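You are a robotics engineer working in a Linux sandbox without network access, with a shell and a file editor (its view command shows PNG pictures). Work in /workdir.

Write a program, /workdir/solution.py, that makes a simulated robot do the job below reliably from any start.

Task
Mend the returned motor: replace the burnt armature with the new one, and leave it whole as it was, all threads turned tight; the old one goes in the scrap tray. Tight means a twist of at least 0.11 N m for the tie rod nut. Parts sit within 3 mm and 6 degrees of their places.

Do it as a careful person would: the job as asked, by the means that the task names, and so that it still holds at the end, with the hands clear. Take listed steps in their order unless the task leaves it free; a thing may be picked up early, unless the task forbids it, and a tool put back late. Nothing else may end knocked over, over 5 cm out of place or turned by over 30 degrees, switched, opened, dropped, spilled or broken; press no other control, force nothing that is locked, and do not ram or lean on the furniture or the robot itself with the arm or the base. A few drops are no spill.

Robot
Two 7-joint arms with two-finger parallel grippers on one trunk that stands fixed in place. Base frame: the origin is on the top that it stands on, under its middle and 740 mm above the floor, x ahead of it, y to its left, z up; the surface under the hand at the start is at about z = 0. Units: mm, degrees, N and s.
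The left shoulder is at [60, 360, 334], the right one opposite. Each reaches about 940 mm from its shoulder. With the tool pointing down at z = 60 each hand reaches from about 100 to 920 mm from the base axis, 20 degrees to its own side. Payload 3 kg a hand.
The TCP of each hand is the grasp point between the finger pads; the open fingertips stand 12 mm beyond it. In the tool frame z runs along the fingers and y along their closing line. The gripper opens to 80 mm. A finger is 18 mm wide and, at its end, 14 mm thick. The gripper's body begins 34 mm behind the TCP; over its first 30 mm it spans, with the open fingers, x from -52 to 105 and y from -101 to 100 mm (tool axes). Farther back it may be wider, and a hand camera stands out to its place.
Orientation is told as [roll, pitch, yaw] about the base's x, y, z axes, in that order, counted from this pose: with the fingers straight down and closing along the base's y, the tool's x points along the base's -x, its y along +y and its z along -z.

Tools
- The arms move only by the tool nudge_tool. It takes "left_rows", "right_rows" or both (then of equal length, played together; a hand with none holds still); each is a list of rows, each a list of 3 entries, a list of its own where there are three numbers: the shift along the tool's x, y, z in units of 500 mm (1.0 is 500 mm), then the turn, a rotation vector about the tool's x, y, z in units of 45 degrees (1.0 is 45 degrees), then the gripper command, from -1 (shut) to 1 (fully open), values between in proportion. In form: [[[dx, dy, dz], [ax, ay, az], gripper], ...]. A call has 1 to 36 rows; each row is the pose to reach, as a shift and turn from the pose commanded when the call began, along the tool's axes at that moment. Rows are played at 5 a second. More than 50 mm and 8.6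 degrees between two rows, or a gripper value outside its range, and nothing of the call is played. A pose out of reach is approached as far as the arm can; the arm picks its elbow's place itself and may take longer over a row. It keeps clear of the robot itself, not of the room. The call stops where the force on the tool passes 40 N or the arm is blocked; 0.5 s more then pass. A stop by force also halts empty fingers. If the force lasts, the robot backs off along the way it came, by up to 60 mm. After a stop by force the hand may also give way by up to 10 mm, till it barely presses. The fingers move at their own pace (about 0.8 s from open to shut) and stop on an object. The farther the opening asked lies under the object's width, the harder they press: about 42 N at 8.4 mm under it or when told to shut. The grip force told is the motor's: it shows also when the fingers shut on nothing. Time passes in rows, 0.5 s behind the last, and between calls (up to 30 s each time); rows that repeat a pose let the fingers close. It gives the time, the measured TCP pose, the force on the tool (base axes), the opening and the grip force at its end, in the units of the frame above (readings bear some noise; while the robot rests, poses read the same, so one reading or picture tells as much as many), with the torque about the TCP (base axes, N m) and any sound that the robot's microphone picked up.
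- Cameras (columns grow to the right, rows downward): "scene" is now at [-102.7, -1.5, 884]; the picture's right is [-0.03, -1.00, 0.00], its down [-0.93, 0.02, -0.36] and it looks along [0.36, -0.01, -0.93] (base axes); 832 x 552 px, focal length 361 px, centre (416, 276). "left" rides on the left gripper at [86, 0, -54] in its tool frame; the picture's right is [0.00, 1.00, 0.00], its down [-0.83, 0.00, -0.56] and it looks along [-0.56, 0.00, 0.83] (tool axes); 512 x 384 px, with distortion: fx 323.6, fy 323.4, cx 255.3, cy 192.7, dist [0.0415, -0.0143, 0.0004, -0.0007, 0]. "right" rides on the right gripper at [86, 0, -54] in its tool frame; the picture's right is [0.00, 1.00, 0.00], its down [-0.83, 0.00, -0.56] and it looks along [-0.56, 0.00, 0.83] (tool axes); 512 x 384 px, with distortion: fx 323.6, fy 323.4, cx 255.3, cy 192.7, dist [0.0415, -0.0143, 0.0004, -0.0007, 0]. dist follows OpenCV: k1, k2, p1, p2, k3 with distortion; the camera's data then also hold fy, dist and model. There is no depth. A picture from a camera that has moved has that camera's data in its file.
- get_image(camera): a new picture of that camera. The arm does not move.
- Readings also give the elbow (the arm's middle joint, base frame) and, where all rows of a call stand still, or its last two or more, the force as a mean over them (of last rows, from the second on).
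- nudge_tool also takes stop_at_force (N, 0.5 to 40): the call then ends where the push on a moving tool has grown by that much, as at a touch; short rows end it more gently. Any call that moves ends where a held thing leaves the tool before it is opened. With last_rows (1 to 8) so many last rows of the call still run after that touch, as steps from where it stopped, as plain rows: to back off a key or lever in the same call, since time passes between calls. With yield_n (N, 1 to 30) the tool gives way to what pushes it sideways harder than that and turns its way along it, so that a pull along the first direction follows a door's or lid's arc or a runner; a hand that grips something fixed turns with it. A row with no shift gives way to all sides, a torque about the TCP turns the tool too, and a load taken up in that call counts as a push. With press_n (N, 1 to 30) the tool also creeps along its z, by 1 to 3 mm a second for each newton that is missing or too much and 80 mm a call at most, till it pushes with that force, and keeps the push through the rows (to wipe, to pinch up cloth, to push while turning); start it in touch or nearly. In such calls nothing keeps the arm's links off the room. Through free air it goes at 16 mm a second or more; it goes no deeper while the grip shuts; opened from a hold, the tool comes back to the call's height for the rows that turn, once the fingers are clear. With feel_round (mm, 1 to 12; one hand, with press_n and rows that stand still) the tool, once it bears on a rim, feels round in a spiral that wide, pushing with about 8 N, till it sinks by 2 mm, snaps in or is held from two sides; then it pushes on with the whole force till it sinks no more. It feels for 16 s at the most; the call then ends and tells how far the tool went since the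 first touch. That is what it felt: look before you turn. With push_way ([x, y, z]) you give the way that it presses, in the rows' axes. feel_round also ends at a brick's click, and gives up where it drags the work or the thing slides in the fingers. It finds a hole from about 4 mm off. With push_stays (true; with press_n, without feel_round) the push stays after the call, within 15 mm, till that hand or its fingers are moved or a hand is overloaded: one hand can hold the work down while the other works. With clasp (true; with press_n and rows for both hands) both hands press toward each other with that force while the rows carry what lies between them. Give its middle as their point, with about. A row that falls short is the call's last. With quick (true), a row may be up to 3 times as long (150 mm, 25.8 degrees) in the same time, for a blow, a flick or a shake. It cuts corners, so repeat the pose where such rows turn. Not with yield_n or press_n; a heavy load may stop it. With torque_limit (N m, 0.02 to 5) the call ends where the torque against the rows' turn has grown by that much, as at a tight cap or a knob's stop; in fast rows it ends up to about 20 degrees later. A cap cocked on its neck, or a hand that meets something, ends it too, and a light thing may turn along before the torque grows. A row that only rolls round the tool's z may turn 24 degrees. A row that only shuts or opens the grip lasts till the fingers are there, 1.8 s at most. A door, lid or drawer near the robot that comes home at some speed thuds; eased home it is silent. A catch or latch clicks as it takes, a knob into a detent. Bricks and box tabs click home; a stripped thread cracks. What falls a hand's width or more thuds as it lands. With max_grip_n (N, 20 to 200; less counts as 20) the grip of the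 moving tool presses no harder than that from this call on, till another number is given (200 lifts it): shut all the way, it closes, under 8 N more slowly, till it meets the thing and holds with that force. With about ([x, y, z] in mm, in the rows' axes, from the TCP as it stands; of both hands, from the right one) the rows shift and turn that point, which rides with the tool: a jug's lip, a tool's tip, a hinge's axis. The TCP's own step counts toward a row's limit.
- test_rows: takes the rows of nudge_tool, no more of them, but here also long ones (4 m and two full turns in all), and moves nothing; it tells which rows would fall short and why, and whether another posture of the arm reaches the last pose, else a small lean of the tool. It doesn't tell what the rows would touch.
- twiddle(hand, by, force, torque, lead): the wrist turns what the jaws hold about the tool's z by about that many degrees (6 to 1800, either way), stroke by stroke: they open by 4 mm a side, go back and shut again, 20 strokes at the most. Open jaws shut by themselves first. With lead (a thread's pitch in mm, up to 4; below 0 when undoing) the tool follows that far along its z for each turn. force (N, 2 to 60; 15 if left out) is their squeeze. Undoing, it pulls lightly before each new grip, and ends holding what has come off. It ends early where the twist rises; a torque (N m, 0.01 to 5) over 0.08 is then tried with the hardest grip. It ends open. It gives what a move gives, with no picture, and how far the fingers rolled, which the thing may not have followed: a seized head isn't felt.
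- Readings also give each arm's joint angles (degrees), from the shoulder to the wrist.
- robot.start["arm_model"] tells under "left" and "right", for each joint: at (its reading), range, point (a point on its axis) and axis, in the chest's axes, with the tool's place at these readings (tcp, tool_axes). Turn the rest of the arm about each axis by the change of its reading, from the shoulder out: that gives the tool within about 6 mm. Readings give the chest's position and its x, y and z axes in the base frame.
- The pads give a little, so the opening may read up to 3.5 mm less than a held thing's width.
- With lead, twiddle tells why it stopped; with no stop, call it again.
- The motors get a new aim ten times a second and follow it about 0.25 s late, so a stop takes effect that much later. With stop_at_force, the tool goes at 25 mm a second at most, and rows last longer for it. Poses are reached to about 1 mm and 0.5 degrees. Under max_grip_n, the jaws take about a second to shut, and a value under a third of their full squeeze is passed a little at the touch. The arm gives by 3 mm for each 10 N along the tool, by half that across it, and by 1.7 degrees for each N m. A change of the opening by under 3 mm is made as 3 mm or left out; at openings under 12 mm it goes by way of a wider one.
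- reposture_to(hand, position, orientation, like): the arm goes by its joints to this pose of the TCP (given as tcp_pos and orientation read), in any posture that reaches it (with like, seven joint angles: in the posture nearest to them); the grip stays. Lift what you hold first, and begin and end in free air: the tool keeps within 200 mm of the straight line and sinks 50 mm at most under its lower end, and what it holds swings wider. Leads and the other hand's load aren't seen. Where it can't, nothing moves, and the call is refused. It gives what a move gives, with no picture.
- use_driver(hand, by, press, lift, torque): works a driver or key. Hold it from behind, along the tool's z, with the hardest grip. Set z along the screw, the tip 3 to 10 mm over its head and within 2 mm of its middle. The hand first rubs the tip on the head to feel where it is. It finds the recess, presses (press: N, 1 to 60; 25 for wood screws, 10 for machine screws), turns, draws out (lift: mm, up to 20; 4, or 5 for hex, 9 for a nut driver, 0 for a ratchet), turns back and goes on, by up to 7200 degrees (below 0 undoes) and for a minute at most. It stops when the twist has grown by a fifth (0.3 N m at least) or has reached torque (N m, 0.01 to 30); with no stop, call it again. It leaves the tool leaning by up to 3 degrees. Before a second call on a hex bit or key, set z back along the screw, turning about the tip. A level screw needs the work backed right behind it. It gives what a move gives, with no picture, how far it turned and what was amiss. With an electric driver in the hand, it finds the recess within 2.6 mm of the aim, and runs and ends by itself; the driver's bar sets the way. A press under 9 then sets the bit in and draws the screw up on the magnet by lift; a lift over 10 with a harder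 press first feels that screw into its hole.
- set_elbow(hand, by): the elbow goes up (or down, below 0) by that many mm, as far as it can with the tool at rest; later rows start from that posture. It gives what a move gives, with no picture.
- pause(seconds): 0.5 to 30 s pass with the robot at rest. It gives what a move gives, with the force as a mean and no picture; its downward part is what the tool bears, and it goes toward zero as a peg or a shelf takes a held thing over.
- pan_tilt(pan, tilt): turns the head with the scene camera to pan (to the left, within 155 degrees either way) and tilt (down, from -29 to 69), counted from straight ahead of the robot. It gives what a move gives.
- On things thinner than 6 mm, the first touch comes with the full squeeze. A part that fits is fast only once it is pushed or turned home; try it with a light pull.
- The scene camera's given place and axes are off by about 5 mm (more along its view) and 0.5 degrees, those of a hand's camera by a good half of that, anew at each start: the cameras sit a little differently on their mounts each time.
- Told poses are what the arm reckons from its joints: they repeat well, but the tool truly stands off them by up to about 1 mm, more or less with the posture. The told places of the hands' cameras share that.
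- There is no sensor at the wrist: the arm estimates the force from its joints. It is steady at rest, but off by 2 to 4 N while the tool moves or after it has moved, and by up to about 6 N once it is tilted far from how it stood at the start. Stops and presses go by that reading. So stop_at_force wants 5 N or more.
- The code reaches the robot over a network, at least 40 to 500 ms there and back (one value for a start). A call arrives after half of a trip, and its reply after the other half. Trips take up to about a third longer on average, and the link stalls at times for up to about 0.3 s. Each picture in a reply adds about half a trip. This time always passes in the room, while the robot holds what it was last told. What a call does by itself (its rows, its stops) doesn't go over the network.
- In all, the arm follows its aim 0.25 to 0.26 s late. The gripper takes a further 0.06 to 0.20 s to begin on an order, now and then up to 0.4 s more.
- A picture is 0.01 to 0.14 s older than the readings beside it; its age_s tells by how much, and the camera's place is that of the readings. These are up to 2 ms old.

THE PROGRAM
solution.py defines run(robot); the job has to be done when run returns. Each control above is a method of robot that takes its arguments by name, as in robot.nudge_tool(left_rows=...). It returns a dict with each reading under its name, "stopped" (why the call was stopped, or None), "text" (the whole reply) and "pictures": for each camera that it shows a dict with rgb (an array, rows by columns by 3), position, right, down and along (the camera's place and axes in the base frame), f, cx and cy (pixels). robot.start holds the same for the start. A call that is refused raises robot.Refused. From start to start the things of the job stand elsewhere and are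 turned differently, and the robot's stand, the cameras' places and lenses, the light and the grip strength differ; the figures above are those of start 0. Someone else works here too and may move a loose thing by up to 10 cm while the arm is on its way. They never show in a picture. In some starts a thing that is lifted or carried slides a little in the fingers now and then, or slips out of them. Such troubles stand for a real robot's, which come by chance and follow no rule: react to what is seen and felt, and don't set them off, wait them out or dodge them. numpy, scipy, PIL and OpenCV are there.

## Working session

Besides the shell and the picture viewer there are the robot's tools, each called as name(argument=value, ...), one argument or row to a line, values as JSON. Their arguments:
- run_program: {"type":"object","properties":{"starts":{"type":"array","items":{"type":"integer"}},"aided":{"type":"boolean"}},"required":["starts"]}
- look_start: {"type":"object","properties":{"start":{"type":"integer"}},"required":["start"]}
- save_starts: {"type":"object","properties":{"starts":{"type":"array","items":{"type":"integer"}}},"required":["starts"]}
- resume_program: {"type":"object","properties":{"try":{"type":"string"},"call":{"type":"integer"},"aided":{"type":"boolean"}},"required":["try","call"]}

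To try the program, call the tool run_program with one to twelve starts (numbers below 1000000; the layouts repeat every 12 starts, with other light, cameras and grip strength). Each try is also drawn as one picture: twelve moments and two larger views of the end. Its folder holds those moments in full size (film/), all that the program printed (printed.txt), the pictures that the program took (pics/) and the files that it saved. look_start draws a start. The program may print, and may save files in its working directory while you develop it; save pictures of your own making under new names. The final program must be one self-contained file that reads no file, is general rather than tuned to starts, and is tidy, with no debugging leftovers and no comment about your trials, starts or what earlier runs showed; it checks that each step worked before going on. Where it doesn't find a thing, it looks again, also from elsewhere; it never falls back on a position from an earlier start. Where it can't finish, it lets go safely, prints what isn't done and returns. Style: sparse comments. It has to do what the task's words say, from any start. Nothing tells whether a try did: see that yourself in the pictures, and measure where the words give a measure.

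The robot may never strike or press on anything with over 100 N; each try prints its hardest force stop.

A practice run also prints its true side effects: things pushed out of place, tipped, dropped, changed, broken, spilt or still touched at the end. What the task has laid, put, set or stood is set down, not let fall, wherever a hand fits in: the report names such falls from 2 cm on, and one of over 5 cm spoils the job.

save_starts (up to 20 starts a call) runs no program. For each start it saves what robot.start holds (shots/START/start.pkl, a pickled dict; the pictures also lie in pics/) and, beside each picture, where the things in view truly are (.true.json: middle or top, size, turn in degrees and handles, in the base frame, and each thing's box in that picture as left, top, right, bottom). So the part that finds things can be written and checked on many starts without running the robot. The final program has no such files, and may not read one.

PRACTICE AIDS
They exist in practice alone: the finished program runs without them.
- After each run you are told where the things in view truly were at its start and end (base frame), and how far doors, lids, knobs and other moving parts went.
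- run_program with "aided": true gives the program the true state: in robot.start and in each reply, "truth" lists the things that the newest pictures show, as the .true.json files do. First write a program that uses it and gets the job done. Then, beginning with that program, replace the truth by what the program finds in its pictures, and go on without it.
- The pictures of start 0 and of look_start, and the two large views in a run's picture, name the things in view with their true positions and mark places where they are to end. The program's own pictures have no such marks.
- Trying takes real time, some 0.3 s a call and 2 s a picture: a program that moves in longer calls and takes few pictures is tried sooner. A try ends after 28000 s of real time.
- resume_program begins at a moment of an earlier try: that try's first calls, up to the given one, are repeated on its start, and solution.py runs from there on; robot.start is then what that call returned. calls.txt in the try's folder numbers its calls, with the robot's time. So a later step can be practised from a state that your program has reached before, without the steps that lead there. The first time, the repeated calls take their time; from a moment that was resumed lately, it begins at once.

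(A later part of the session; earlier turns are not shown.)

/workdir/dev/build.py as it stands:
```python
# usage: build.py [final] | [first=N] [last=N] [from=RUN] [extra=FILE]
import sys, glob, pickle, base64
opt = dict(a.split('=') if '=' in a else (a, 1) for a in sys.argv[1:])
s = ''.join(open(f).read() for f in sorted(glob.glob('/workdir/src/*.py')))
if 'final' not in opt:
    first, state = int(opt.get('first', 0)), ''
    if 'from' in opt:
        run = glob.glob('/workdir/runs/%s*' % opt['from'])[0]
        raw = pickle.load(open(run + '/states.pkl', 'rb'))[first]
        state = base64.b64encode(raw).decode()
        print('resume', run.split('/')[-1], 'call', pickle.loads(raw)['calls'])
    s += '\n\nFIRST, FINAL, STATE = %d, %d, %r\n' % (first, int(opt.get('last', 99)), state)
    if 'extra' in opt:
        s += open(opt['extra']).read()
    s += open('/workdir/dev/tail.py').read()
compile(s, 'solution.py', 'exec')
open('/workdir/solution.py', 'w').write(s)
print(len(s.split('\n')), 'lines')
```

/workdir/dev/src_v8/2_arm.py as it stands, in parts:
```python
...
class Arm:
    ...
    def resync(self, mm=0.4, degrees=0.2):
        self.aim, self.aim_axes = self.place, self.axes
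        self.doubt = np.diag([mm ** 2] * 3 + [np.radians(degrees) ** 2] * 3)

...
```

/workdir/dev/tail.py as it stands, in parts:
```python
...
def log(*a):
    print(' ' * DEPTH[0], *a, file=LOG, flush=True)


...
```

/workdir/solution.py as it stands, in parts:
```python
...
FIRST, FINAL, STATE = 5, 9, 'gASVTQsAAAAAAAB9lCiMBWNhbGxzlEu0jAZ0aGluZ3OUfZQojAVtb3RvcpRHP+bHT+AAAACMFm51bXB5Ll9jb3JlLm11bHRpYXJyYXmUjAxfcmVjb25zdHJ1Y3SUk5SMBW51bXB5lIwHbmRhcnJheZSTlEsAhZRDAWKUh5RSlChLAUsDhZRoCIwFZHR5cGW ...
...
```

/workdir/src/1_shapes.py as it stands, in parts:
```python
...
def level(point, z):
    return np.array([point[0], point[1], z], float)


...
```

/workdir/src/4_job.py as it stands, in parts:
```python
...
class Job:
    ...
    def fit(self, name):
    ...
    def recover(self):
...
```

```bash
cd /workdir && sed -n 1,430p src/4_job.py
```

```text
# hang: from the TCP down to the foot of the held part; feeler: the opening at which the fingertips bear on its top.
# entry, on, seat: heights of its foot in the motor where it meets its guide, is surely on it, and is home.
Part = namedtuple('Part', 'shape width height hang feeler entry on seat')
PARTS = {'armature': Part(ARMATURE, 5, 100.7, 97.7, 0, 48, 27, 14),
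         'ring': Part(RING, 44, 12, 14, 30, 122, 88, 76),
         'spacer': Part(SPACER, 12, 8, 14.5, 8, 115, 104, 94),
         'bearing': Part(BEARING, 19, 7, 13.5, 8, 115, 113.5, 102),
         'shield': Part(SHIELD, 45, 27, 22, 24, 115, 95, 88),
         **dict.fromkeys(['first nut', 'second nut'], Part(NUT, 14.5, 14, 15, 0, 122, 120.6, 115))}
OLD = 'old armature'
ARMATURES = 'armature', OLD
SHAPES = {OLD: BURNT, 'tray': TRAY, **{name: part.shape for name, part in PARTS.items()}}
NUTS = {'first nut': -ROD, 'second nut': ROD}
LYING = {'ring': LYING_RING, 'spacer': LYING_SPACER, 'bearing': LYING_BEARING, 'shield': LYING_SHIELD,
         **dict.fromkeys(NUTS, LYING_NUT)}
FLANGES = 'ring', 'shield'
PITCH, THREAD, STROKE = 0.7, 4.5, 262.0
TIGHT = 0.18
FINGERTIP = 12.1
GROOVE = 5.5  # with this hang the bearing's edge catches in the pads' groove, which holds a hard pull

# Heights on an armature that stands in the motor.
TIP, CORE, SHAFT_TOP = 14.0, 59.0, 114.7
FINGER_TOP = 72.5  # of the right hand, when it holds the core

# The right hand holds an armature upright with the middle of its core at HANDOVER.
HANDOVER = np.array([320.0, 100.0, 350.0])
UPRIGHT = frame(-90, 115)
WAY_IN = [np.array([400.0, -80.0, 380.0]), HANDOVER - 30 * UPRIGHT[:, 2] - [0, 60, 0], HANDOVER - 30 * UPRIGHT[:, 2]]
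SIDE = Grasp(CORE_RADIUS * UP - 2 * frame(180, 25)[:, 2], 30, 46, 180, 25)

# Where a part is tried when it doesn't go on, in the tool frame; it can slide in the fingers only along x.
HOPS = [np.zeros(3)] + [0.9 * along(angle) for angle in (0, 180, 60, 240, 120, 300)]
HOPS += [sign * offset * along(0) for offset in (2, 3.5, 5, 6.5, 8) for sign in (1, -1)]


def at_handover(height):
    """The place at the handover of what stands at this height in the motor."""
    return HANDOVER + (height - CORE) * UP


def usual_grasp(name):
    part = PARTS[name]
    return Grasp(part.hang * UP, part.width, part.width + 16)


class Job:
    def __init__(self, robot):
        self.rig, self.bench = Rig(robot), Bench()
        self.left, self.right, self.things = self.rig.left, self.rig.right, self.bench.things
        self.loose, self.reserved = {'armature'}, {}
        self.askew = {}  # loose things that are 'lying', 'upturned' or in an 'unclear' position
        self.looked_for, self.doubted, self.seats = set(), [], {}
        self.fell_at, self.scene_shift, self.early_touch = HANDOVER, np.zeros(3), 0.0

    # Sharing the bench

    def is_sideways(self):
        return self.right.aim_axes[2, 2] > -0.7

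    def is_at_handover(self, arm):
        return apart(arm.aim, HANDOVER) < 12 and arm.aim[2] > HANDOVER[2] - 10

    def swing_right(self, angle):
        arm = self.right
        angle -= direction(arm.aim - arm.base) - direction(arm.gate - arm.base)
        if abs(angle) > 3:
            arm.swing(angle)

    def withdraw(self):
        """Takes the right hand back from the handover to its gate."""
        arm = self.right
        if self.is_sideways() and arm.aim[1] > arm.gate[1] + 5:
            for place in WAY_IN[::-1] + [arm.gate]:
                if place[1] < arm.aim[1] - 1:
                    arm.move(place, UPRIGHT, 8 if place is WAY_IN[-1] else 15)

    def present(self):
        """Brings the right hand in sideways to the handover, under the left one."""
        left, right = self.left, self.right
        if self.is_at_handover(right):
            return
        self.withdraw()
        if not self.is_sideways():
            if apart(right.aim, right.rest) > 50:
                self.bench.travel(right, right.gate, frame(-90))
            right.reposture(right.gate, -90)
            right.move(right.gate, UPRIGHT)
        if not left.load:
            self.bench.travel(left, at_handover(180), frame(180 if right.load == 'armature' else -90))
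        self.swing_right(0)
        for place in WAY_IN:
            right.move(place, UPRIGHT, 10 if place is WAY_IN[-1] else 15)
        if right.feel(HANDOVER - 2 * UPRIGHT[:, 2]):
            raise Mishap('the right hand met something at the handover')

    def engage(self, arm):
        """Gets the other hand out of this one's way."""
        left, right = self.left, self.right
        if self.is_sideways():
            if right.load and self.is_at_handover(left):
                left.rise(at_handover(180)[2], 8)
            self.withdraw()
            if right.load and arm is left:
                self.swing_right(-70)
                return arm
            if arm is right:
                self.bench.retire(left)
            self.swing_right(0)
            right.move(right.gate, frame(-90))
        self.bench.retire(right if arm is left else left)
        return arm

    def hand_for(self, name, place):
        left, right = (arm.ease(level(place, 15), -arm.twist(place, 0), DOWN_AXES) for arm in (self.left, self.right))
        enough = 12 if name in ARMATURES else -16
        return self.engage(self.left if left > min(right, enough) or self.right.load else self.right)

    # Looking

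    def overview(self, pan):
        self.rig.call('pan_tilt', pan=pan, tilt=62)
        return View(self.rig.call('get_image', camera='scene')['pictures']['scene'], self.scene_shift)

    def survey(self):
        self.things.clear()
        self.scene_shift = np.zeros(3)
        for arm in (self.right, self.left):
            arm.move([min(arm.aim[0], 470), arm.aim[1], max(arm.aim[2], 320)], step=25)
            self.bench.retire(arm)
        middle, needed = np.array([250.0, 0.0, 0.0]), {'motor', 'tray', 'armature', 'leaflet'}
        for pan in (0, 20, -20):
            scene = self.overview(pan)
            leaflet = scene.match(LEAFLET, middle + [120, -100, 0], np.arange(-30, 31, 3.0), 280, 4, 8)
            sights = {'motor': scene.search(MOTOR, middle, 300), 'tray': scene.search(TRAY, middle, 420),
                      'armature': scene.search(ARMATURE, middle, 420),
                      'leaflet': scene.refine(LEAFLET, leaflet.place, leaflet.yaw, 20),
                      'left bin': scene.match(BIN, middle + [290, 480, 0], [0.0], 220, 4, 8),
                      'right bin': scene.match(BIN, middle - [-290, 580, 0], [0.0], 220, 4, 8)}
            self.things.update({name: fit for name, fit in sights.items()
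                                if fit.score > 0.27 and name not in self.things})
            if needed <= set(self.things):
                break
        if 'motor' not in self.things:
            raise Mishap('the motor is not in sight')

        rough = self.things['motor']
        self.bench.travel(self.left, level(rough.place, 300), frame(-90))
        view = self.left.look()
        stand = view.search(STAND, rough.place, 300)
        motor = self.calibrate(view.search(MOTOR, rough.place, 40))
        self.scene_shift = motor.place - rough.place
        for name, fit in self.things.items():
            self.things[name] = fit._replace(place=fit.place + self.scene_shift)
        self.things['motor'] = motor._replace(yaw=wrap(motor.yaw + 90, 180) - 90)
        if stand.score > 0.5:
            self.things['stand'] = stand
        for name in sorted({'tray', 'armature'} - set(self.things)):
            self.find(name, self.sightings(name, middle))

    def views(self, arm, place, top):
        """Two pictures with the hand half a turn apart, so that errors of the camera's mount cancel.

        Where the hand has no room to turn, there is only one.
        """
        z, middle, count = self.bench.spin_height(place, top + 56), -arm.twist(place, 0), 0
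        if z is not None:
            pitch = max(0.0, 27 - np.degrees(np.arctan2(86, z + 54 - top)))
            for twist in (90, -90) if arm.wrist > 0 else (-90, 90):
                if self.bench.try_travel(arm, level(place, z), frame(middle + twist, pitch)):
                    count += 1
                    yield arm.look()
        if not count:
            yield self.bench.look_at(arm, level(place, top), 170)

    def calibrate(self, motor):
        """Finds how the left camera truly sits on its hand, from the motor's known size and height."""
        arm = self.left
        arm.camera_shift = np.zeros(3)
        views = [(view.picture, arm.axes) for view in self.views(arm, motor.place, 129)]
        lifts = np.arange(-10.5, 11, 1.5)
        scores = sum(np.array([view.refine(MOTOR, motor.place + lift * UP, motor.yaw, 14).score for lift in lifts])
                     for view in (View(picture, rows=CLEAR_ROWS) for picture, _ in views))
        arm.camera_shift[2] = np.interp(summit(scores), np.arange(len(lifts)), lifts)
        for _ in range(2):
            fits = [View(picture, axes @ arm.camera_shift, CLEAR_ROWS).locate(MOTOR, motor, 14) for picture, axes in views]
            motor = mean_fit(fits, MOTOR)
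            arm.camera_shift += views[0][1].T @ (motor.place - fits[0].place)
        if motor.score < 0.4 or len(views) < 2:
            raise Mishap('the motor is not where it seemed to be')
        return motor

    def measure(self, arm, shape, guess, reach=8.0):
        """The exact place of a thing near a guess, if it is there and both views agree on it."""
        fits = []
        for view in self.views(arm, guess.place, guess.place[2] + height_of(shape)):
            fits.append(view.locate(shape, fits[0] if fits else guess, reach))
            if fits[-1].score < shape.least:
                return None
        return mean_fit(fits, shape) if apart(fits[0].place, fits[-1].place) < (6 if arm is self.left else 14) else None

    def isolate(self, view, name):
        others = {'motor', 'stand', 'leaflet', 'left bin', 'right bin', 'tray', *self.loose} - {name}
        others -= {'tray'} if name in ARMATURES else set()
        return self.bench.blot(view, others & set(self.things), 0 if name in ('bearing', OLD) else 6)

    def hunt(self, last, everywhere):
        """Views from two sides of a thing's last place, then of the whole bench: (view, middle, reach)."""
        arm = self.right if last[1] < -300 and last[0] > 300 and not self.right.load else self.left
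        for count in range(2):
            yield self.bench.look_at(self.engage(arm), last, 330, arm.yaw if count else None), last, 200
        if everywhere:
            self.bench.retire(self.engage(self.left))
            for y in (-250, 250):
                yield self.overview(y / 15), np.array([230.0, y, 0.0]), 370
            places = [np.array([x, y, 0.0]) for x in (130, 350) for y in (-280, -80, 120, 320)]
            for place in sorted(places, key=partial(apart, last)):
                yield self.bench.look_at(self.engage(self.left), place, 330), place, 200

    def seek(self, view, name, middle, reach):
        shapes = [SHAPES[name], LYING[name]] if name in FLANGES else [SHAPES[name]]
        return max((view.search(shape, middle, reach, self.bench.vacant) for shape in shapes), key=lambda fit: fit.score)

    def sightings(self, name, last, everywhere=True):
        for view, middle, reach in self.hunt(level(last, 0), everywhere):
            self.isolate(view, name)
            for _ in range(2):
                fit = self.seek(view, name, middle, reach)
                if fit.score < SEEN:
                    break
                yield fit
                view.blot(post(12, 0, 14) + fit.place)

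    def look_over(self, arm, name, guess):
        """Looks straight down on a thing that may lie anyhow, and notes how it does."""
        shape, fit = SHAPES[name], guess
        for _ in range(3):
            middle = fit.place
            view = self.bench.look_at(arm, level(middle, 10), 210 if name in FLANGES + ARMATURES else 150)
            fit = self.seek(self.isolate(view, name), name, middle, 110)
            if fit.score < SEEN or apart(fit.place, middle) < 30:
                break
        if fit.score < 0.8 * shape.least:
            return None, None
        self.askew[name] = 'unclear'
        if name not in LYING:
            return fit, None
        lying, upright = view.trace(LYING[name], fit.place), view.search(shape, fit.place, 25) if name in FLANGES else fit
        slim = view.refine(LYING[name], lying.place, lying.yaw).score > 1.35 * upright.score
        if slim if name in (*FLANGES, 'bearing') else view.discord(shape, upright) > 2:
            self.askew[name] = 'lying'
        return upright, lying

    def examine(self, arm, name, guess):
        shape = SHAPES[name]
        fit = None if name in self.askew else self.measure(arm, shape, guess, 14)
        if fit:
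            return fit
        rough, lying = self.look_over(arm, name, guess)
        if rough and self.askew[name] == 'unclear':
            fit = self.measure(arm, shape, rough, 14)
            if fit:
                del self.askew[name]
            if fit and name in NUTS:
                view = arm.look()
                upright, upturned = view.discord(NUT, fit), view.discord(UPTURNED_NUT, fit)
                if min(upright, upturned) > 2.5:
                    self.askew[name] = 'lying'
                elif upturned < upright + 0.3:
                    self.askew[name] = 'upturned' if upturned < upright - 0.3 else 'unclear'
            if name == 'shield':
                view = arm.look()
                if view.locate(UPTURNED_SHIELD, rough, 14).score > view.locate(SHIELD, rough, 14).score:
                    self.askew[name] = 'upturned'
        return lying if self.askew.get(name) == 'lying' else fit or rough

    def find(self, name, guesses=None, faint=True):
        """Measures where a loose thing lies and tells which hand is over it; a faint likeness is the last resort."""
        if guesses is None:
            guesses = chain([self.things[name]], self.sightings(name, self.things[name].place))
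        likenesses = []

        def last_resort():
            yield from sorted(likenesses, key=lambda fit: -fit.score)[:faint]

        for guess in chain(guesses, last_resort()):
            arm, known = self.hand_for(name, guess.place), name in self.things and guess is self.things[name]
            fit = self.examine(arm, name, guess)
            if fit and (fit.score > SHAPES[name].least or any(guess is other for other in likenesses)
                        or known and apart(fit.place, guess.place) < 20):
                self.things[name] = fit
                return arm
            likenesses += [fit] * bool(fit)
        raise Unseen(f'the {name} is not in sight')

    def confirm(self, arm, name, slack=8):
        """A last look before the hand goes down, unless a doubt of this place has already proved wrong."""
        fit = self.things[name]
        check = arm.look().refine(SHAPES[name], fit.place, fit.yaw, 1.5 * slack)
        if check.score < SEEN or apart(check.place, fit.place) > slack:
            if all(apart(fit.place, place) > 0.7 * slack for place in self.doubted):
                self.doubted.append(fit.place)
                raise Mishap(f'the {name} seems to have moved')

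    # Handling things on the bench

    def take(self, arm, name, grasp, slack=2.5):
        place, axes = grasp.pose(*self.things[name][1:])
        self.bench.failed.append((place, axes))
        arm.jaws(grasp.opening)
        self.bench.travel(arm, self.bench.above(place, axes, grasp.opening, [name]), axes)
        if name not in self.askew:
            self.confirm(arm, name)
        if arm.feel(place):
            arm.move(arm.aim + 2 * UP, free=False)
            if arm.aim[2] > place[2] + (10 if name in self.askew else 5):
                self.askew[name] = 'unclear'
                raise Mishap(f'the hand met something beside the {name}')
        skew = wrap(grasp.yaw, 90) * (name in ARMATURES)
        arm.close_on(grasp.width, min(slack + 1, 0.7 * grasp.width), slack + 0.5 * abs(skew))
        self.bench.failed.pop()
        arm.hold(name, self.things.pop(name), grasp._replace(yaw=grasp.yaw - skew))
        self.loose.remove(name)
        arm.rise(place[2] + 40, 8)

    def pick(self, arm, name, grasps):
        """Takes a thing in whichever of these ways there is room for, with the other hand if need be."""
        other = self.right if arm is self.left else self.left
        try:
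            grasp = self.bench.best_grasp(arm, grasps, name)
        except Cramped:
            if other.load:
                raise
            arm = self.engage(other)
            self.bench.enter(arm)
            grasp = self.bench.best_grasp(arm, grasps, name)
        self.take(arm, name, grasp, 6)
        return arm

    def set_down(self, arm, spot, grasp):
        name, (place, axes) = arm.load, grasp.pose(spot.place, spot.yaw)
        self.bench.travel(arm, place + 35 * UP, axes)
        arm.feel(level(place, max(place[2] - 2, 1 - (hand_points(arm.gap) @ axes[2]).min())))
        early, before = arm.place[2] - place[2], self.early_touch
        self.early_touch = early
        # The same early touch at two places comes from a thing that has shifted in the fingers.
        if early > 5 + 0.55 * grasp.width + 0.3 * abs(grasp.site[0]) and abs(early - before) > 4:
            self.things[f'obstacle {len(self.things)}'] = spot
            raise Mishap(f'something lies in the way of the {name}')
        self.things[name] = spot
        self.reserved.pop(name, None)
        self.loose.add(name)
        arm.release(max(arm.gap + 16, grasp.opening))
        arm.rise(place[2] + max(early, 0) + 45, 10)

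    def spot_for(self, name, uses):
        """A free place at which each (arm, grasp) of uses can handle the thing; the first puts it there."""
        arm, grasp = uses[0]
        self.bench.enter(arm)
        keep_clear = None
        if name != 'armature' and 'armature' in self.things:
            place, axes = SIDE.pose(*self.things['armature'][1:])
            keep_clear = place + hand_points(SIDE.opening) @ axes.T
        tried = []
        for spot in Bench({**self.reserved, **self.things}).free_spots(name, uses, keep_clear):
            if all(apart(spot.place, other.place) + abs(wrap(spot.yaw - other.yaw)) / 4 > 40 for other in tried):
                if self.bench.reaches(arm, *grasp.pose(spot.place, spot.yaw)):
                    return spot
                tried.append(spot)
                if len(tried) == 30:
                    self.bench.straighten(arm)
        raise Mishap(f'there is no room for the {name}')

    def park(self, arm, next_use=None):
        """Sets the held thing down where it can be taken again."""
        name, grasp = arm.load, arm.grasp
        if name in ARMATURES:
            next_use = self.right, SIDE
        uses = [(self.engage(arm), grasp._replace(cost=0)), next_use or (self.left, usual_grasp(name))]
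        self.set_down(arm, self.spot_for(name, uses), grasp)

    def turn_over(self, name):
        """The left hand holds the shield out by its cup, and the right one takes it by its flange."""
        left, right, part, way = self.left, self.right, PARTS[name], UPRIGHT[:, 2]
        self.bench.travel(left, HANDOVER + 70 * way, frame(0))
        left.move(left.aim, frame(0, 0, -65))
        right.jaws(part.width + 18)
        self.present()
        if left.feel(right.aim + (left.hang + part.hang - part.height) * way):
            raise Mishap(f'the {name} met the right hand')
        right.close_on(part.width, 7, 6)
        right.hold(name, Fit(1, right.place - part.hang * UP, 0), usual_grasp(name))
        left.release(part.width + 14)
        left.move(HANDOVER + 120 * way, step=8)
        left.move(left.aim + 60 * UP, frame(0))
        self.park(right)

    def stand_up(self, arm, name, grasps, tipped):
        if not tipped:
            arm = self.engage(self.left)
        self.take(arm, name, self.bench.best_grasp(arm, grasps, name), 6)
        if tipped:
            arm.grasp = tipped
            self.park(arm, (arm, grasps[0]))
        else:
            self.turn_over(name)

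    def fetch(self, name):
        """Takes a part off the bench with the left hand, after standing it up or moving it if need be."""
        for _ in range(9):
            arm, next_use = self.find(name), None
            posture = self.askew.get(name)
            if posture in ('lying', 'upturned'):
                grasps, tipped = righting_grasps(name, posture)
                try:
                    self.stand_up(arm, name, grasps, tipped)
                    continue
                except Cramped:
                    next_use = self.left, grasps[0]
            arm = self.pick(self.engage(arm), name, round_grasps(name, posture))
            if arm is self.left and not posture and arm.grasp.cost == 0 and abs(arm.gap - PARTS[name].width) < 3:
                return
            self.park(arm, next_use)
        raise Mishap(f'the {name} does not stay upright')

    def pick_armature(self, arm, name):
        """The ring on the old armature leaves only its core and its long end free."""
        grasps = armature_grasps()
```

```bash
cd /workdir && sed -n 431,850p src/4_job.py
```

```text
        if name == OLD and 'ring' not in self.loose:
            grasps = [grasp for grasp in grasps if grasp.site[0] <= 0 and abs(wrap(grasp.yaw, 180)) <= 10]
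        return self.pick(arm, name, grasps)

    def is_ready(self, name):
        fit = self.things[name]
        return name not in self.askew and self.bench.merit(self.right, SIDE, fit.place, fit.yaw, [name]) >= 6

    def lay_ready(self, name):
        """Sees to it that the right hand can take an armature by its core."""
        if name not in self.loose:
            raise Unseen(f'the {name} is lost')
        arm = self.find(name)
        if not self.is_ready(name):
            self.park(self.pick_armature(arm, name))
            self.askew.pop(name, None)
            self.find(name)

    def take_by_core(self, name):
        self.lay_ready(name)
        self.take(self.engage(self.right), name, SIDE)

    def plan_bench(self):
        if 'armature' not in self.loose or not self.is_ready('armature'):
            self.lay_ready('armature')
        for name in FLANGES:
            self.reserved[name] = self.spot_for(name, [(self.engage(self.left), usual_grasp(name))])

    # Work at the motor

    def site(self, name):
        motor = self.things['motor']
        return motor.place + NUTS.get(name, 0) * along(motor.yaw)

    def measure_site(self, name):
        """The housing sits loose in its nest, so it is measured anew by its tie rods."""
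        motor = self.things['motor']
        if name in NUTS:
            tip = self.measure(self.engage(self.left), ROD_TIP, Fit(0, self.site(name), 0))
            fit = tip and motor._replace(place=motor.place + tip.place - self.site(name))
        else:
            fit = self.measure(self.engage(self.left), RODS, motor)
        if not fit:
            raise Mishap('the tie rods are not in sight')
        self.things['motor'] = fit

    def touch(self, place, yaw, opening, lowest, force=7.0):
        """Lowers the left fingertips from a place, tells the height at which they stopped, and comes back."""
        arm = self.left
        self.bench.travel(arm, place, frame(yaw))
        arm.jaws(opening)
        arm.feel(level(place, lowest + FINGERTIP), force, 1.5)
        height = arm.place[2] - FINGERTIP
        arm.rise(max(place[2], arm.aim[2] + 10), 10)
        return height

    def probe(self, name, force=7.0):
        """Presses on a part in the motor and tells the height of its foot."""
        part, site = PARTS[name], self.site(name)
        self.engage(self.left)
        foot = self.touch(level(site, 175 if name == 'shield' else 160), self.things['motor'].yaw, part.feeler,
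                          part.seat + part.height - 3 - 0.4 * force, force) - part.height
        if foot < (self.seats[name] - 0.8 if name in self.seats else part.seat - 3):
            self.rig.missing = self.rig.missing or {name: site}
            raise Mishap(f'the {name} is not on the motor')
        return foot

    def probe_held(self, yaw):
        """How far the armature at the handover has slid up in the right hand."""
        top = at_handover(SHAFT_TOP)
        return self.touch(at_handover(160), yaw, 0, top[2] - 14, 6) - top[2]

    def grip_at(self, place, yaw, opening):
        arm = self.left
        arm.jaws(opening)
        self.bench.travel(arm, place + 35 * UP, frame(yaw))
        if arm.feel(place):
            raise Mishap('the fingers met something on their way down')
        return arm

    def reach_nut(self, name, foot, twist):
        arm, site = self.left, self.site(name)
        arm.jaws(24)
        self.bench.travel(arm, level(site, 160), frame(twist - arm.twist(site, 0)))
        if arm.feel(level(site, foot + PARTS[name].hang)):
            raise Mishap(f'the fingers did not pass the {name}')

    def turn_nut(self, name, foot, goal):
        """Runs a nut along its thread from one height to another, stroke by stroke."""
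        arm, angle = self.left, (foot - goal) / PITCH * 360
        count = int(abs(angle) / STROKE) + 1
        self.reach_nut(name, foot, angle / count / 2)
        for _ in range(count):
            arm.close_on(PARTS[name].width)
            met = arm.roll(angle / count, PITCH, **({'torque_limit': 0.3} if angle > 0 else {}))
            arm.jaws(24)
            if met:
                break
            arm.roll(-angle / count)

    def unscrew(self, name, foot):
        arm = self.left
        self.turn_nut(name, foot, max(self.seats.setdefault(name, foot) + THREAD, foot + 0.1))
        if not any('come off' in arm.twiddle(by=-720, lead=-PITCH, force=40, torque=0.4)[0] for _ in range(4)):
            raise Mishap(f'the {name} does not come off')

    def take_off(self, name):
        """Takes a part off the motor and sets it down on the bench."""
        arm, part = self.left, PARTS[name]
        if name in self.loose:
            return
        foot, yaw = self.probe(name), self.things['motor'].yaw
        if name in NUTS:
            self.unscrew(name, foot)
            foot = arm.place[2] - part.hang
        else:
            self.grip_at(level(self.site(name), foot + part.hang), yaw, part.width + 14).close_on(part.width)
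        arm.hold(name, Fit(1, level(arm.place, foot), yaw), usual_grasp(name))
        arm.rise(134 + part.hang, 4)
        self.park(arm)

    def hand_over_old(self):
        """The bearing sits tight on the shaft, so armature, spacer and ring come out with it."""
        left, right, part, motor = self.left, self.right, PARTS['bearing'], self.things['motor']
        if OLD in self.loose:
            return
        if not left.load:
            foot = self.probe('bearing')
            self.grip_at(level(motor.place, foot + GROOVE), motor.yaw, part.width + 14).close_on(part.width)
            left.hold(OLD, motor._replace(place=level(motor.place, foot - part.seat + TIP)))
        if not self.is_at_handover(left):
            left.rise(170, 4)
            left.rise(237, 10)
            self.bench.travel(left, at_handover(part.seat + GROOVE), frame(-90))
        elif self.is_at_handover(right):
            # The ring hangs just above the right fingers, which may have caught it.
            left.move(level(left.aim, min(left.aim[2] + 2.5, at_handover(part.seat + GROOVE + 7.5)[2])), free=False)
        right.jaws(52)
        self.present()
        right.close_on(30)
        right.hold(OLD, Fit(1, at_handover(TIP), 0), SIDE)
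        left.hold('bearing', Fit(1, at_handover(part.seat), -90), usual_grasp('bearing'))

    def strip(self, name, foot):
        """Draws a part off the old armature, which the right hand holds."""
        arm, part = self.left, PARTS[name]
        if name in self.loose:
            return
        if OLD in self.loose:
            self.take_by_core(OLD)
        if self.right.load != OLD:
            raise Mishap('the right hand has lost the old armature')
        if not arm.load:
            self.present()
            foot = max(foot + self.probe_held(-90) + 1, FINGER_TOP)
            self.grip_at(at_handover(foot + (GROOVE if name == 'bearing' else part.hang)), -90, 1.8 * part.width + 4)
            self.rig.missing[name] = self.rig.missing.get(name, self.fell_at)
            arm.close_on(part.width, over=32 if name == 'ring' else 2.5)
            del self.rig.missing[name]
            arm.hold(name, Fit(1, at_handover(foot), -90), usual_grasp(name))
        if name == 'bearing':
            arm.move(arm.aim + 35.5 * UP, step=1, free=False)
        elif arm.feel(at_handover(SHAFT_TOP + part.hang + 12)):
            arm.release(1.8 * part.width + 4)
            raise Mishap(f'the {name} sticks on the shaft')
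        self.park(arm)

    def look_into_tray(self, arm):
        """Measures the tray anew and tells whether the old armature lies in it."""
        view = self.bench.look_at(self.engage(arm), self.things['tray'].place, 330)
        tray = view.search(TRAY, self.things['tray'].place, 140)
        if tray.score > SEEN:
            self.things['tray'] = tray
        else:
            tray = self.things['tray']

        def inside(places):
            return (abs((places - tray.place) @ turn(tray.yaw))[..., :2] < [68, 46]).all(-1)

        return view.search(SCRAP, tray.place + 4 * UP, 70, inside).score > SCRAP.least

    def lay_in_tray(self, arm):
        self.look_into_tray(arm)
        tray, arm.hang = self.things['tray'], 40
        held = SIDE._replace(site=19 * UP, pitch=14) if arm.grasp.pitch >= SIDE.pitch else arm.grasp
        lay = [held._replace(site=turn(half + skew) @ held.site + [x, 0, 4], yaw=held.yaw + half + skew,
                             cost=(abs(skew) + abs(x)) / 10)
               for half in (0, 180) for skew in range(-40, 41, 20) for x in (-18, 0, 18)]
        grasp = self.bench.best_grasp(arm, lay, 'tray')
        place, axes = grasp.pose(tray.place, tray.yaw)
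        self.bench.travel(arm, place + 130 * UP, axes)
        self.confirm(arm, 'tray', 20)
        self.set_down(arm, tray, grasp)

    def scrap_old(self):
        arm = self.right if self.right.load else self.left
        if OLD in self.loose:
            if self.look_into_tray(arm):
                return
            arm = self.pick_armature(self.find(OLD), OLD)
        if arm.load != OLD:
            raise Mishap('the old armature is lost')
        try:
            self.lay_in_tray(arm)
        except Cramped:
            self.park(arm)
            raise
        if not self.look_into_tray(arm):
            raise Mishap('the old armature is not seen in the tray')

    def hand_over_new(self):
        """The left hand takes the shaft crosswise to the right one's jaws, which leaves it straight both ways."""
        left, right, part = self.left, self.right, PARTS['armature']
        self.take_by_core('armature')
        self.present()
        foot = TIP + self.probe_held(180)
        self.grip_at(at_handover(foot + part.hang), 180, 29).close_on(part.width)
        left.hold('armature', Fit(1, level(left.place, at_handover(foot)[2]), 0))
        right.release(52)

    def lower_onto(self, name):
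        """Lowers the held part onto its guide; where it lands on an edge, it tries again close by."""
        arm, part, site = self.engage(self.left), PARTS[name], self.site(name)
        yaw = self.things['motor'].yaw + (wrap(arm.skew, 180) if part.shape.period == 180 else 0)
        axes = frame(STROKE / 2 - arm.twist(site, 0) if name in NUTS else yaw)
        self.bench.travel(arm, level(site, 140 + arm.hang), axes)
        if name == 'bearing':
            # It sinks by only 2 mm before it binds, so its face is first felt against the shaft's end.
            arm.move(level(site, SHAFT_TOP + 10 + arm.hang) + 6 * axes[:, 1], step=8)
            if arm.feel(arm.aim - 16 * UP, 6, 1):
                arm.hang = arm.foot[2] = arm.place[2] - SHAFT_TOP
            arm.move(arm.aim + 8 * UP, step=4, free=False)
        elif arm.feel(level(site, part.entry + 3 + arm.hang)):
            arm.hang = arm.foot[2] = arm.place[2] - part.entry
        for hop in HOPS[:None if name == 'armature' else 9]:
            arm.settle(level(site, part.entry + 2) + axes @ hop, axes, arm.foot)
            arm.feel(level(arm.aim, part.seat + arm.hang - 4), 6, 1.5)
            if arm.place[2] - arm.hang < part.on:
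                return
            arm.move(level(arm.aim, part.entry + 4 + arm.hang), step=4, free=False)
        self.askew[name] = 'unclear'
        raise Mishap(f'the {name} does not go on')

    def fit(self, name):
        arm, part = self.left, PARTS[name]
        if name in self.loose:
            self.measure_site(name)
            if name == 'armature':
                self.hand_over_new()
            else:
                self.fetch(name)
        if arm.load:
            self.lower_onto(name)
            if name == 'bearing':
                arm.feel(level(arm.aim, part.seat + arm.hang - 2), 20, 1)
            if name in NUTS:
                arm.roll(STROKE, PITCH, press_n=5)
                arm.resync()
            arm.release(part.width + 14)
            arm.rise(160, 10)
        foot = self.probe(name, 30 if name == 'bearing' else 7)
        if name in NUTS:
            foot = self.run_down(name, foot)
        if foot > self.seats.get(name, part.seat) + 1.8:
            if name not in ('armature', 'bearing'):
                self.take_off(name)
                self.askew[name] = 'unclear'
            raise Mishap(f'the {name} does not go home')

    def run_down(self, name, foot):
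        """Stops just short of the end shield, which one tight nut alone would tilt."""
        for _ in range(6):
            if foot < self.seats[name] + 0.65 or foot > PARTS[name].on:
                break
            self.turn_nut(name, foot, self.seats[name] + 0.4)
            self.left.rise(160, 10)
            foot = self.probe(name)
        return foot

    def tighten(self):
        """Tightens the nuts in turn, a little at a time, until neither gives any more."""
        arm, firm = self.engage(self.left), 0
        for count, name in enumerate(list(NUTS) * 8):
            self.reach_nut(name, self.seats[name], 100)
            stopped, rolled = arm.twiddle(by=130, lead=PITCH, force=40, torque=TIGHT if count < 10 else 0.8 * TIGHT)
            arm.rise(160, 10)
            if 'twist' in stopped or 'too hard' in stopped:
                firm = firm + 1 if rolled < 40 else 1
            else:
                firm = 0
            if firm == 2:
                return
        raise Mishap('the nuts do not get tight')

    def finish(self):
        fit = self.measure(self.engage(self.left), MOTOR, self.things['motor'])
        self.bench.retire(self.left)
        if not fit:
            raise Mishap('the motor does not look whole')

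    # Troubles

    def free_hands(self):
        """Lifts the hands out of whatever they were at, and sets down what they can."""
        for arm in (self.left, self.right):
            if not arm.load:
                if self.is_at_handover(arm):
                    arm.jaws(max(arm.gap + 6, 58))
                elif arm.grip == -1 and arm.gap > 1:
                    arm.jaws(arm.gap + 6)
                if not (arm is self.right and self.is_sideways()):
                    self.bench.edge_out(arm)
                    arm.rise(at_handover(180)[2] if self.is_at_handover(arm) else 170, 8)
        for arm in (self.left, self.right):
            if arm.load in PARTS and arm.grasp:
                self.bench.edge_out(arm)
                arm.rise(134 + arm.hang, 5)
                self.park(arm)

    def clear_shield(self, name):
        """Moves a nut that has fallen onto the end shield to the bench."""
        arm, motor, part = self.engage(self.left), self.things['motor'], PARTS[name]
        view = self.bench.look_at(arm, level(motor.place, part.entry), 150)
        for other in set(NUTS) - self.loose - {name}:
            view.blot(post(9, part.seat, 135) + self.site(other))
        fit = view.search(NUT, level(motor.place, part.seat), 26)
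        if fit.score > NUT.least and apart(fit.place, motor.place) < ROD and apart(fit.place, self.site(name)) > 6:
            self.grip_at(fit.place + part.hang * UP, motor.yaw, part.width + 16).close_on(part.width, 7, 6)
            arm.hold(name, fit, usual_grasp(name))
            arm.rise(134 + part.hang, 4)
            self.park(arm)

    def clear_ring(self, name):
        """Gropes on either side of the shaft for a small part that has fallen onto the brush ring."""
        arm, motor, part = self.engage(self.left), self.things['motor'], PARTS[name]
        for side in (-19.5, 19.5):
            place = level(motor.place + side * along(motor.yaw), PARTS['shield'].seat)
            arm.jaws(48)
            self.bench.travel(arm, level(place, 160), frame(motor.yaw))
            arm.feel(place + (FINGERTIP + 2) * UP)
            arm.jaws(4.5)
            if arm.reading('finger_force') > 5:
                arm.jaws(0)
                arm.hold(name, Fit(1, arm.place - part.hang * UP, 0), usual_grasp(name))
                arm.rise(146 + part.hang, 4)
                return self.park(arm)
            arm.jaws(20)
            arm.rise(160, 10)

    def recover(self):
        self.free_hands()
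        for name, last in list(self.rig.missing.items()):
            if name in SHAPES and name not in self.loose:
                first = name not in self.looked_for
                self.looked_for.add(name)
                self.askew[name] = 'unclear'
                self.things.pop(name, None)
                if first and apart(last, self.things['motor'].place) < 90:
                    if name in NUTS:
                        self.clear_shield(name)
                    elif name in ('spacer', 'bearing') and 'armature' not in self.loose:
                        self.clear_ring(name)
                try:
                    self.find(name, None if name in self.loose else self.sightings(name, last, not first), not first)
                except Unseen:
                    continue
                self.loose.add(name)
                self.fell_at = self.things[name].place
            self.looked_for.discard(name)
            del self.rig.missing[name]

    def attempt(self, what, step):
        self.rig.missing, self.looked_for = {}, set()
        for count in range(10):
            try:
                if count:
                    self.recover()
                step()
                return True
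            except Mishap as mishap:
                print(f'Trouble in "{what}": {mishap}')
        return False

    def let_go(self, arm):
        if self.engage(arm).load:
            grasp = arm.grasp or Grasp(arm.hang * UP, 30, 46)
            self.set_down(arm, self.spot_for(OLD, [(arm, grasp)]), grasp)
        self.bench.retire(arm)

    def give_up(self):
        for step in [self.free_hands, partial(self.let_go, self.left), partial(self.let_go, self.right)] * 2:
            try:
                step()
            except Mishap as mishap:
                print(f'Trouble in letting go: {mishap}')

    def steps(self):
        return [('find the things', self.survey), ('lay the new armature ready', self.plan_bench),
                *[(f'take off the {name}', partial(self.take_off, name)) for name in (*NUTS, 'shield')],
                ('take out the old armature', self.hand_over_old),
                *[(f'take off the {name}', partial(self.strip, name, foot))
                  for name, foot in (('bearing', 102), ('spacer', 94), ('ring', 73.5))],
                ('scrap the old armature', self.scrap_old),
                *[(f'fit the {name}', partial(self.fit, name)) for name in PARTS],
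                ('tighten the nuts', self.tighten), ('check the motor', self.finish)]


def run(robot):
    job = Job(robot)
    steps = job.steps()
    for count, (what, step) in enumerate(steps):
        if not job.attempt(what, step):
            job.give_up()
            print('Not done:', ', '.join(what for what, _ in steps[count:]))
            return
    print('The motor is mended and the burnt armature is in the scrap tray.')
```

```bash
cd /workdir && tail -c 400 solution.py | head -5; grep -n "^FIRST" solution.py | cut -c1-60; ls runs | tail -20; cat dev/x_edge.py; cat dev/c.sh
```

```text
 []
Job.steps, Job.__init__ = steps, init


def run(robot):
1688:FIRST, FINAL, STATE = 5, 9, 'gASVTQsAAAAAAAB9lCiMBWNhbG
047_start177
047_start178
047_start179
048_start166
049_start166
050_start157
051_start157
052_start166
053_start180
053_start181
053_start182
053_start183
053_start184
053_start185
053_start186
053_start187
053_start188
053_start189
053_start190
053_start191

# ---- dev: after a drop on edge ----
def edge(self):
    self.left.resync(); self.right.resync(); self.left.grip = -1.0
    for k, (x, y, yaw) in MOVED.items():
        self.things[k] = Fit(1, np.array([x, y, 0.0]), yaw)
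    self.loose.discard(LOSTPART); self.things.pop(LOSTPART)
    self.rig.missing = {LOSTPART: level(self.left.place, 0)}
    for c in range(5):
        try:
            self.recover()
            if LOSTPART not in self.loose:
                continue
            self.fetch(LOSTPART)
            log('#### FETCHED')
            self.park(self.left)
            self.left.look()
            return
        except Mishap as m:
            log('#### TROUBLE', m)
Job.steps = lambda self: [None and 0 or ('x', None)] * 10 + [('edge', partial(edge, self))]
#!/bin/bash
# usage: c.sh RUN FROMREGEX NLINES [width] : compact log from first match
f=$(ls -d /workdir/runs/$1* | head -1)/log.txt
awk -v r="$2" '$0 ~ r {p=1} p' $f | grep -v "odd #\|reaches(\|> measure\|> examine\|> confirm\|\.hold(\|STOP.*as much as\|> spot_for\|free_hands\|> recover\|< find\|< pick\|> pick\|< measure\|> look_over\|> take\|> set_down\|!! \(pick\|fetch\|fit\|find\|examine\|take\)(" | sed 's/ -> None//; s/ e\[[^]]*\]//; s/ T[-0-9.]* / /; s/<bound[^)]*)/)/; s/<function[^>]*>[^>]*>[^>]*>//; s/<generator[^>]*>//; s/  */ /g; s/\[ /[/g; s/\.0\b//g; s/ F\[[^]]*\]//' | head -${3:-50} | cut -c1-${4:-160}
```

resume_program(
  try="053_start183",
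  call=180,
  aided=true,
)

```text
start 183: the program ran to its end; ended at 741 s after 124 calls; force stops 0; side effects: none; picture: runs/054_start183/film.png
truly, at the start (base frame, mm): motor housing middle [210.0, -150.0, 76.0], turned -90.0 degrees; new armature middle [324.0, -341.0, 15.0], turned -110.0 degrees; brush ring middle [210.0, -150.0, 82.0], turned -90.0 degrees; end shield middle [210.0, -150.0, 101.0], turned -90.0 degrees; tie rod nut middle [210.0, -119.0, 122.0], turned -90.0 degrees; tie rod nut middle [210.0, -181.0, 122.0], turned -90.0 degrees; scrap tray top [216.0, 120.0, 4.0], turned -80.0 degrees; returned motor leaflet middle [493.0, -195.0, 133.0], turned -88.0 degrees
truly, at the end (base frame, mm): motor housing middle [210.0, -150.0, 76.0], turned -90.0 degrees; new armature middle [386.0, 135.0, 15.0], turned 96.0 degrees; brush ring middle [328.0, -65.0, 6.0], turned 0.0 degrees; brass spacer middle [326.0, 7.0, 4.0], turned 0.0 degrees; rear bearing middle [267.0, -4.0, 4.0], turned -90.0 degrees; end shield middle [328.0, -233.0, 14.0], turned 0.0 degrees; tie rod nut middle [207.0, -29.0, 7.0], turned -157.0 degrees; tie rod nut middle [304.0, -149.0, 7.0], turned 126.0 degrees; burnt armature middle [218.0, 119.0, 19.0], turned -5.0 degrees; scrap tray top [216.0, 120.0, 4.0], turned -80.0 degrees; scrap tray middle [216.0, 120.0, 15.0], turned -80.0 degrees
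Trouble in "take out the old armature": the right hand closed to 43 mm on a thing of 30 mm
The motor is mended and the burnt armature is in the scrap tray.
```

```bash
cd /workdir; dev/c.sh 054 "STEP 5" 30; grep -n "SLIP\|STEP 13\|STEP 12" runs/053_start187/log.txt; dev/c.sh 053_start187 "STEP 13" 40
```

```text
 ==== STEP 5 take out the old armature after call 180 t 410.7
 > hand_over_old()
 > probe(bearing)
 > touch([210.48 -150.25 160. ] -89.77 8 103.20 7.00)
 edge_out(L) 
 L.feel([210.48 -150.25 115.3 ] 7.00 1.50) -> True | #184 t424 p[210.3 -150.4 122. ] ypr[-89.9 0.1 0.3] gap 8.8/0 j[75 -2 0 -16]
 < touch -> 109.90 
 < probe -> 102.90 
 > grip_at([210.48 -150.25 108.4 ] -89.77 33)
 L.feel([210.48 -150.25 108.4 ]) -> False | #189 t434 p[209.9 -150.7 108. ] ypr[-89.4 0. -0.2] gap 33/0 j[74 0 0 -16]
 < grip_at -> L 
 L.close_on(19) | #190 t435 p[209.9 -150.7 108. ] ypr[-89.4 0. -0.3] gap 17.7/25 j[74 0 0 -16]
 edge_out(L) 
 > present()
 R.reposture([400. -460. 380.] -90) | #196 t452 p[400.2 -460.1 379.9] ypr[-90.2 -0.2 -0.1] gap 52/0 j[-17 0 0 73]
 R.feel([320. 98.19 349.15]) -> False | #201 t470 p[319.7 97.9 348.8] ypr[-89.7 115.2 -0.1] gap 52/0 j[32 12 139 17]
 !! R.close_on(30) the right hand closed to 43 mm on a thing of 30 mm | #202 t472 p[320.3 97.8 348.7] ypr[-89.8 115.3 0.2] gap 43.2/25 j[32 12 139 17]
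 !! hand_over_old() the right hand closed to 43 mm on a thing of 30 mm 
 ==== STEP 5 take out the old armature after call 203 t 473
 > hand_over_old()
 > present()
 R.close_on(30) | #206 t477 p[320.3 97.8 348.5] ypr[-89.8 115.3 0.2] gap 29.2/25 j[32 12 139 17]
 ==== STEP 6 take off the bearing after call 206 t 476.8
 > strip(bearing 102)
 > park(L)
 edge_out(L) 
 < spot_for -> Fit(12.12 [268. -6. 0.] 270) 
 edge_out(L) 
 L.feel([268. -6. 13.]) -> False | #218 t517 p[267.8 -5.8 13.3] ypr[-89.9 -0.1 -0.2] gap 17.7/25 j[66 -3 12 -38]
 L.release(35) | #219 t518 p[267.7 -5.8 13.4] ypr[-89.9 -0.1 -0.2] gap 34.7/0 j[66 -3 12 -38]
435: ==== STEP 12 fit the spacer after call 443 t 961.6
479: ==== STEP 13 fit the bearing after call 479 t 1023.1
536: ==== STEP 13 fit the bearing after call 515 t 1076.1
571: ==== STEP 13 fit the bearing after call 535 t 1111.1
608: ==== STEP 13 fit the bearing after call 557 t 1155.3
645: ==== STEP 13 fit the bearing after call 579 t 1199.7
682: ==== STEP 13 fit the bearing after call 601 t 1243.5
719: ==== STEP 13 fit the bearing after call 623 t 1286.1
756: ==== STEP 13 fit the bearing after call 645 t 1328.7
793: ==== STEP 13 fit the bearing after call 667 t 1372.9
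830: ==== STEP 13 fit the bearing after call 689 t 1416.7
 ==== STEP 13 fit the bearing after call 479 t 1023.1
 > fit(bearing)
 L.look() -> | #482 t1026 p[211.4 50.6 178.2] ypr[-18.6 -0.1 -0.1] gap 7.4/0 j[105 -47 -31 67]
 truth new armature [210, 50, 64] yaw -141 tilt 0
 truth brass spacer [211, 50, 98] yaw -74 tilt 0
 locate(RODS Fit(0.76 [210.88 50.07 0. ] -89.2) 8.00) -> Fit(0.74 [210.46 50.19 0. ] -89.3) 
 L.look() -> | #485 t1032 p[211. 50.3 177.7] ypr[160.7 -0.1 0. ] gap 7.4/0 j[129 -74 -60 -92]
 locate(RODS Fit(0.74 [210.46 50.19 0. ] -89.3) 8.00) -> Fit(0.79 [211.28 49.62 0. ] -89) 
 > fetch(bearing)
 > find(bearing)
 L.reposture([270. -60. 330.]) | #488 t1038 p[270.3 -60. 330. ] ypr[-108.5 -0.2 0. ] gap 7.4/0 j[62 1 0 -45]
 L.look() -> | #491 t1042 p[340.3 -185.6 77.8] ypr[162.2 -0.1 -0.2] gap 7.4/0 j[58 4 -4 -132]
 locate(BEARING Fit(5.57 [340. -186. 0.] 0) 14) -> Fit(0.65 [341.27 -185.99 0. ] 0) 
 L.look() -> | #494 t1048 p[340. -186. 78.1] ypr[-17.7 -0.1 0.1] gap 7.4/0 j[89 -27 26 27]
 locate(BEARING Fit(0.65 [341.27 -185.99 0. ] 0) 14) -> Fit(0.66 [340.75 -185.28 0. ] 0) 
 < examine -> Fit(0.65 [341.01 -185.63 0. ] 0) 
 best_grasp(L [720] bearing) -> Grasp([0. 0. 13.5] [19. 35. 0. 0. 0. 0.]) 
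 L.look() -> | #500 t1051 p[341. -184.9 58. ] ypr[-0.1 -0.1 0.1] gap 35.5/0 j[91 -28 30 43]
 L.feel([341.01 -185.63 13.5 ]) -> False | #501 t1056 p[341.2 -185.2 13.7] ypr[-0.1 -0.1 0.1] gap 35.5/0 j[88 -25 32 41]
 L.close_on(19 7 6.00) | #502 t1057 p[341.3 -185.2 13.8] ypr[-0.1 -0.1 0.1] gap 17/33 j[89 -26 34 40]
 > lower_onto(bearing)
 !! lower_onto(bearing) the bearing slipped out of the left hand 
 > find(bearing )
 L.look() -> | #509 t1068 p[220.4 -6.7 245.8] ypr[-79.9 25.2 -0.1] gap 0/23 j[90 -21 -6 -7]
 truth rear bearing [216, 25, 97] yaw -16 tilt 90
 > seek( bearing [210.7 49.3 0. ] 200)
 search(BEARING [210.7 49.3 0. ] 200 ) -> Fit(0.39 [331.58 200.37 0. ] 0) 
 < seek -> Fit(0.39 [331.58 200.37 0. ] 0) {'bearing': 'unclear'}
 L.look() -> | #512 t1070 p[304. 152.1 144.8] ypr[-120.1 24.8 -0.1] gap 0/23 j[78 -32 -44 -35]
 > seek( bearing [331.58 200.37 0. ] 110)
 search(BEARING [331.58 200.37 0. ] 110 ) -> Fit(0.43 [329.55 198.31 0. ] 0) 
 < seek -> Fit(0.43 [329.55 198.31 0. ] 0) {'bearing': 'unclear'}
 trace(LYING_BEARING [329.55 198.31 0. ]) -> Fit(0.46 [331.99 194.03 0. ] 96.6) 
 < look_over -> (Fit(0.43 [329.55 198.31 0. ] 0) Fit(0.46 [331.99 194.03 0. ] 96.6)) {'bearing': 'unclear'}
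 L.look() -> | #515 t1076 p[329.6 199.1 183. ] ypr[14.2 6.3 -0.2] gap 0/23 j[54 -29 -12 52]
 locate(BEARING Fit(0.43 [329.55 198.31 0. ] 0) 14) -> Fit(0.23 [328.77 204.64 0. ] 0) 
 < examine -> Fit(0.43 [329.55 198.31 0. ] 0) {'bearing': 'unclear'}
 ==== STEP 13 fit the bearing after call 515 t 1076.1
 > fit(bearing)
 L.look() -> | #518 t1078 p[210.3 49.7 177.8] ypr[-18.9 0.1 0.2] gap 0/23 j[76 -14 -8 51]
```

```bash
cd /workdir && sed -n 500,510p runs/053_start187/calls.txt | cut -c1-150; cat > dev/x_lost.py <<'E'

# ---- dev: go on after a slip ----
_js = Job.steps
def lost(self):
    self.left.resync(); self.right.resync(); self.left.grip = -1.0
    self.loose.discard(LOSTPART); self.things.pop(LOSTPART)
    self.rig.missing = {LOSTPART: level(self.left.place, 0)}
    for c in range(5):
        try:
            self.recover()
            self.fit(LOSTPART)
            log('#### FITTED')
            return
        except Mishap as m:
            log('#### TROUBLE', m)
Job.steps = lambda self: [('x', None)] * FIRST + [('lost', partial(lost, self))]
E
(cat dev/x_lost.py; echo "LOSTPART = 'bearing'") > dev/x_tmp.py; python dev/build.py first=13 from=053_start187 extra=dev/x_tmp.py
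```

```text
500 1051.2 s get_image
501 1056.4 s nudge_tool
502 1057.4 s nudge_tool
503 1059.1 s nudge_tool
504 1059.3 s test_rows
505 1065.4 s nudge_tool
506 1066.1 s nudge_tool
507 1066.3 s test_rows
508 1067.9 s nudge_tool
509 1067.9 s get_image
510 1068.2 s test_rows
resume 053_start187 call 479
1869 lines
```

resume_program(
  try="053_start187",
  call=505,
  aided=true,
)

```text
start 187: the program ran to its end; ended at 2033 s after 584 calls; force stops 2, the hardest at 64 N; side effects: rm leaflet is still touched; picture: runs/055_start187/film.png
truly, at the start (base frame, mm): motor housing middle [210.0, 50.0, 76.0], turned -90.0 degrees; new armature middle [236.0, -38.0, 15.0], turned -162.0 degrees; brush ring middle [210.0, 50.0, 82.0], turned -90.0 degrees; end shield middle [210.0, 50.0, 101.0], turned -90.0 degrees; tie rod nut middle [210.0, 81.0, 122.0], turned -90.0 degrees; tie rod nut middle [210.0, 19.0, 122.0], turned -90.0 degrees; scrap tray top [321.0, 361.0, 4.0], turned -87.0 degrees; returned motor leaflet middle [457.0, -4.0, 133.0], turned -78.0 degrees; scrap tray middle [321.0, 361.0, 15.0], turned -87.0 degrees; parts bin middle [545.0, 570.0, 35.0], turned -90.0 degrees
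truly, at the end (base frame, mm): motor housing middle [210.0, 50.0, 76.0], turned -89.0 degrees; new armature middle [210.0, 50.0, 64.0], turned -142.0 degrees; brush ring middle [211.0, 49.0, 82.0], turned -89.0 degrees; rear bearing middle [178.0, -115.0, 9.0], turned -106.0 degrees; end shield middle [461.0, 365.0, 14.0], turned -60.0 degrees; tie rod nut middle [304.0, -30.0, 7.0], turned -66.0 degrees; tie rod nut middle [329.0, -126.0, 7.0], turned -64.0 degrees; burnt armature middle [324.0, 363.0, 19.0], turned -36.0 degrees; scrap tray top [321.0, 364.0, 4.0], turned -85.0 degrees; scrap tray middle [321.0, 364.0, 15.0], turned -85.0 degrees; returned motor leaflet middle [541.0, 85.0, 133.0], turned -94.0 degrees; parts bin middle [545.0, 570.0, 35.0], turned -90.0 degrees
The motor is mended and the burnt armature is in the scrap tray.
```

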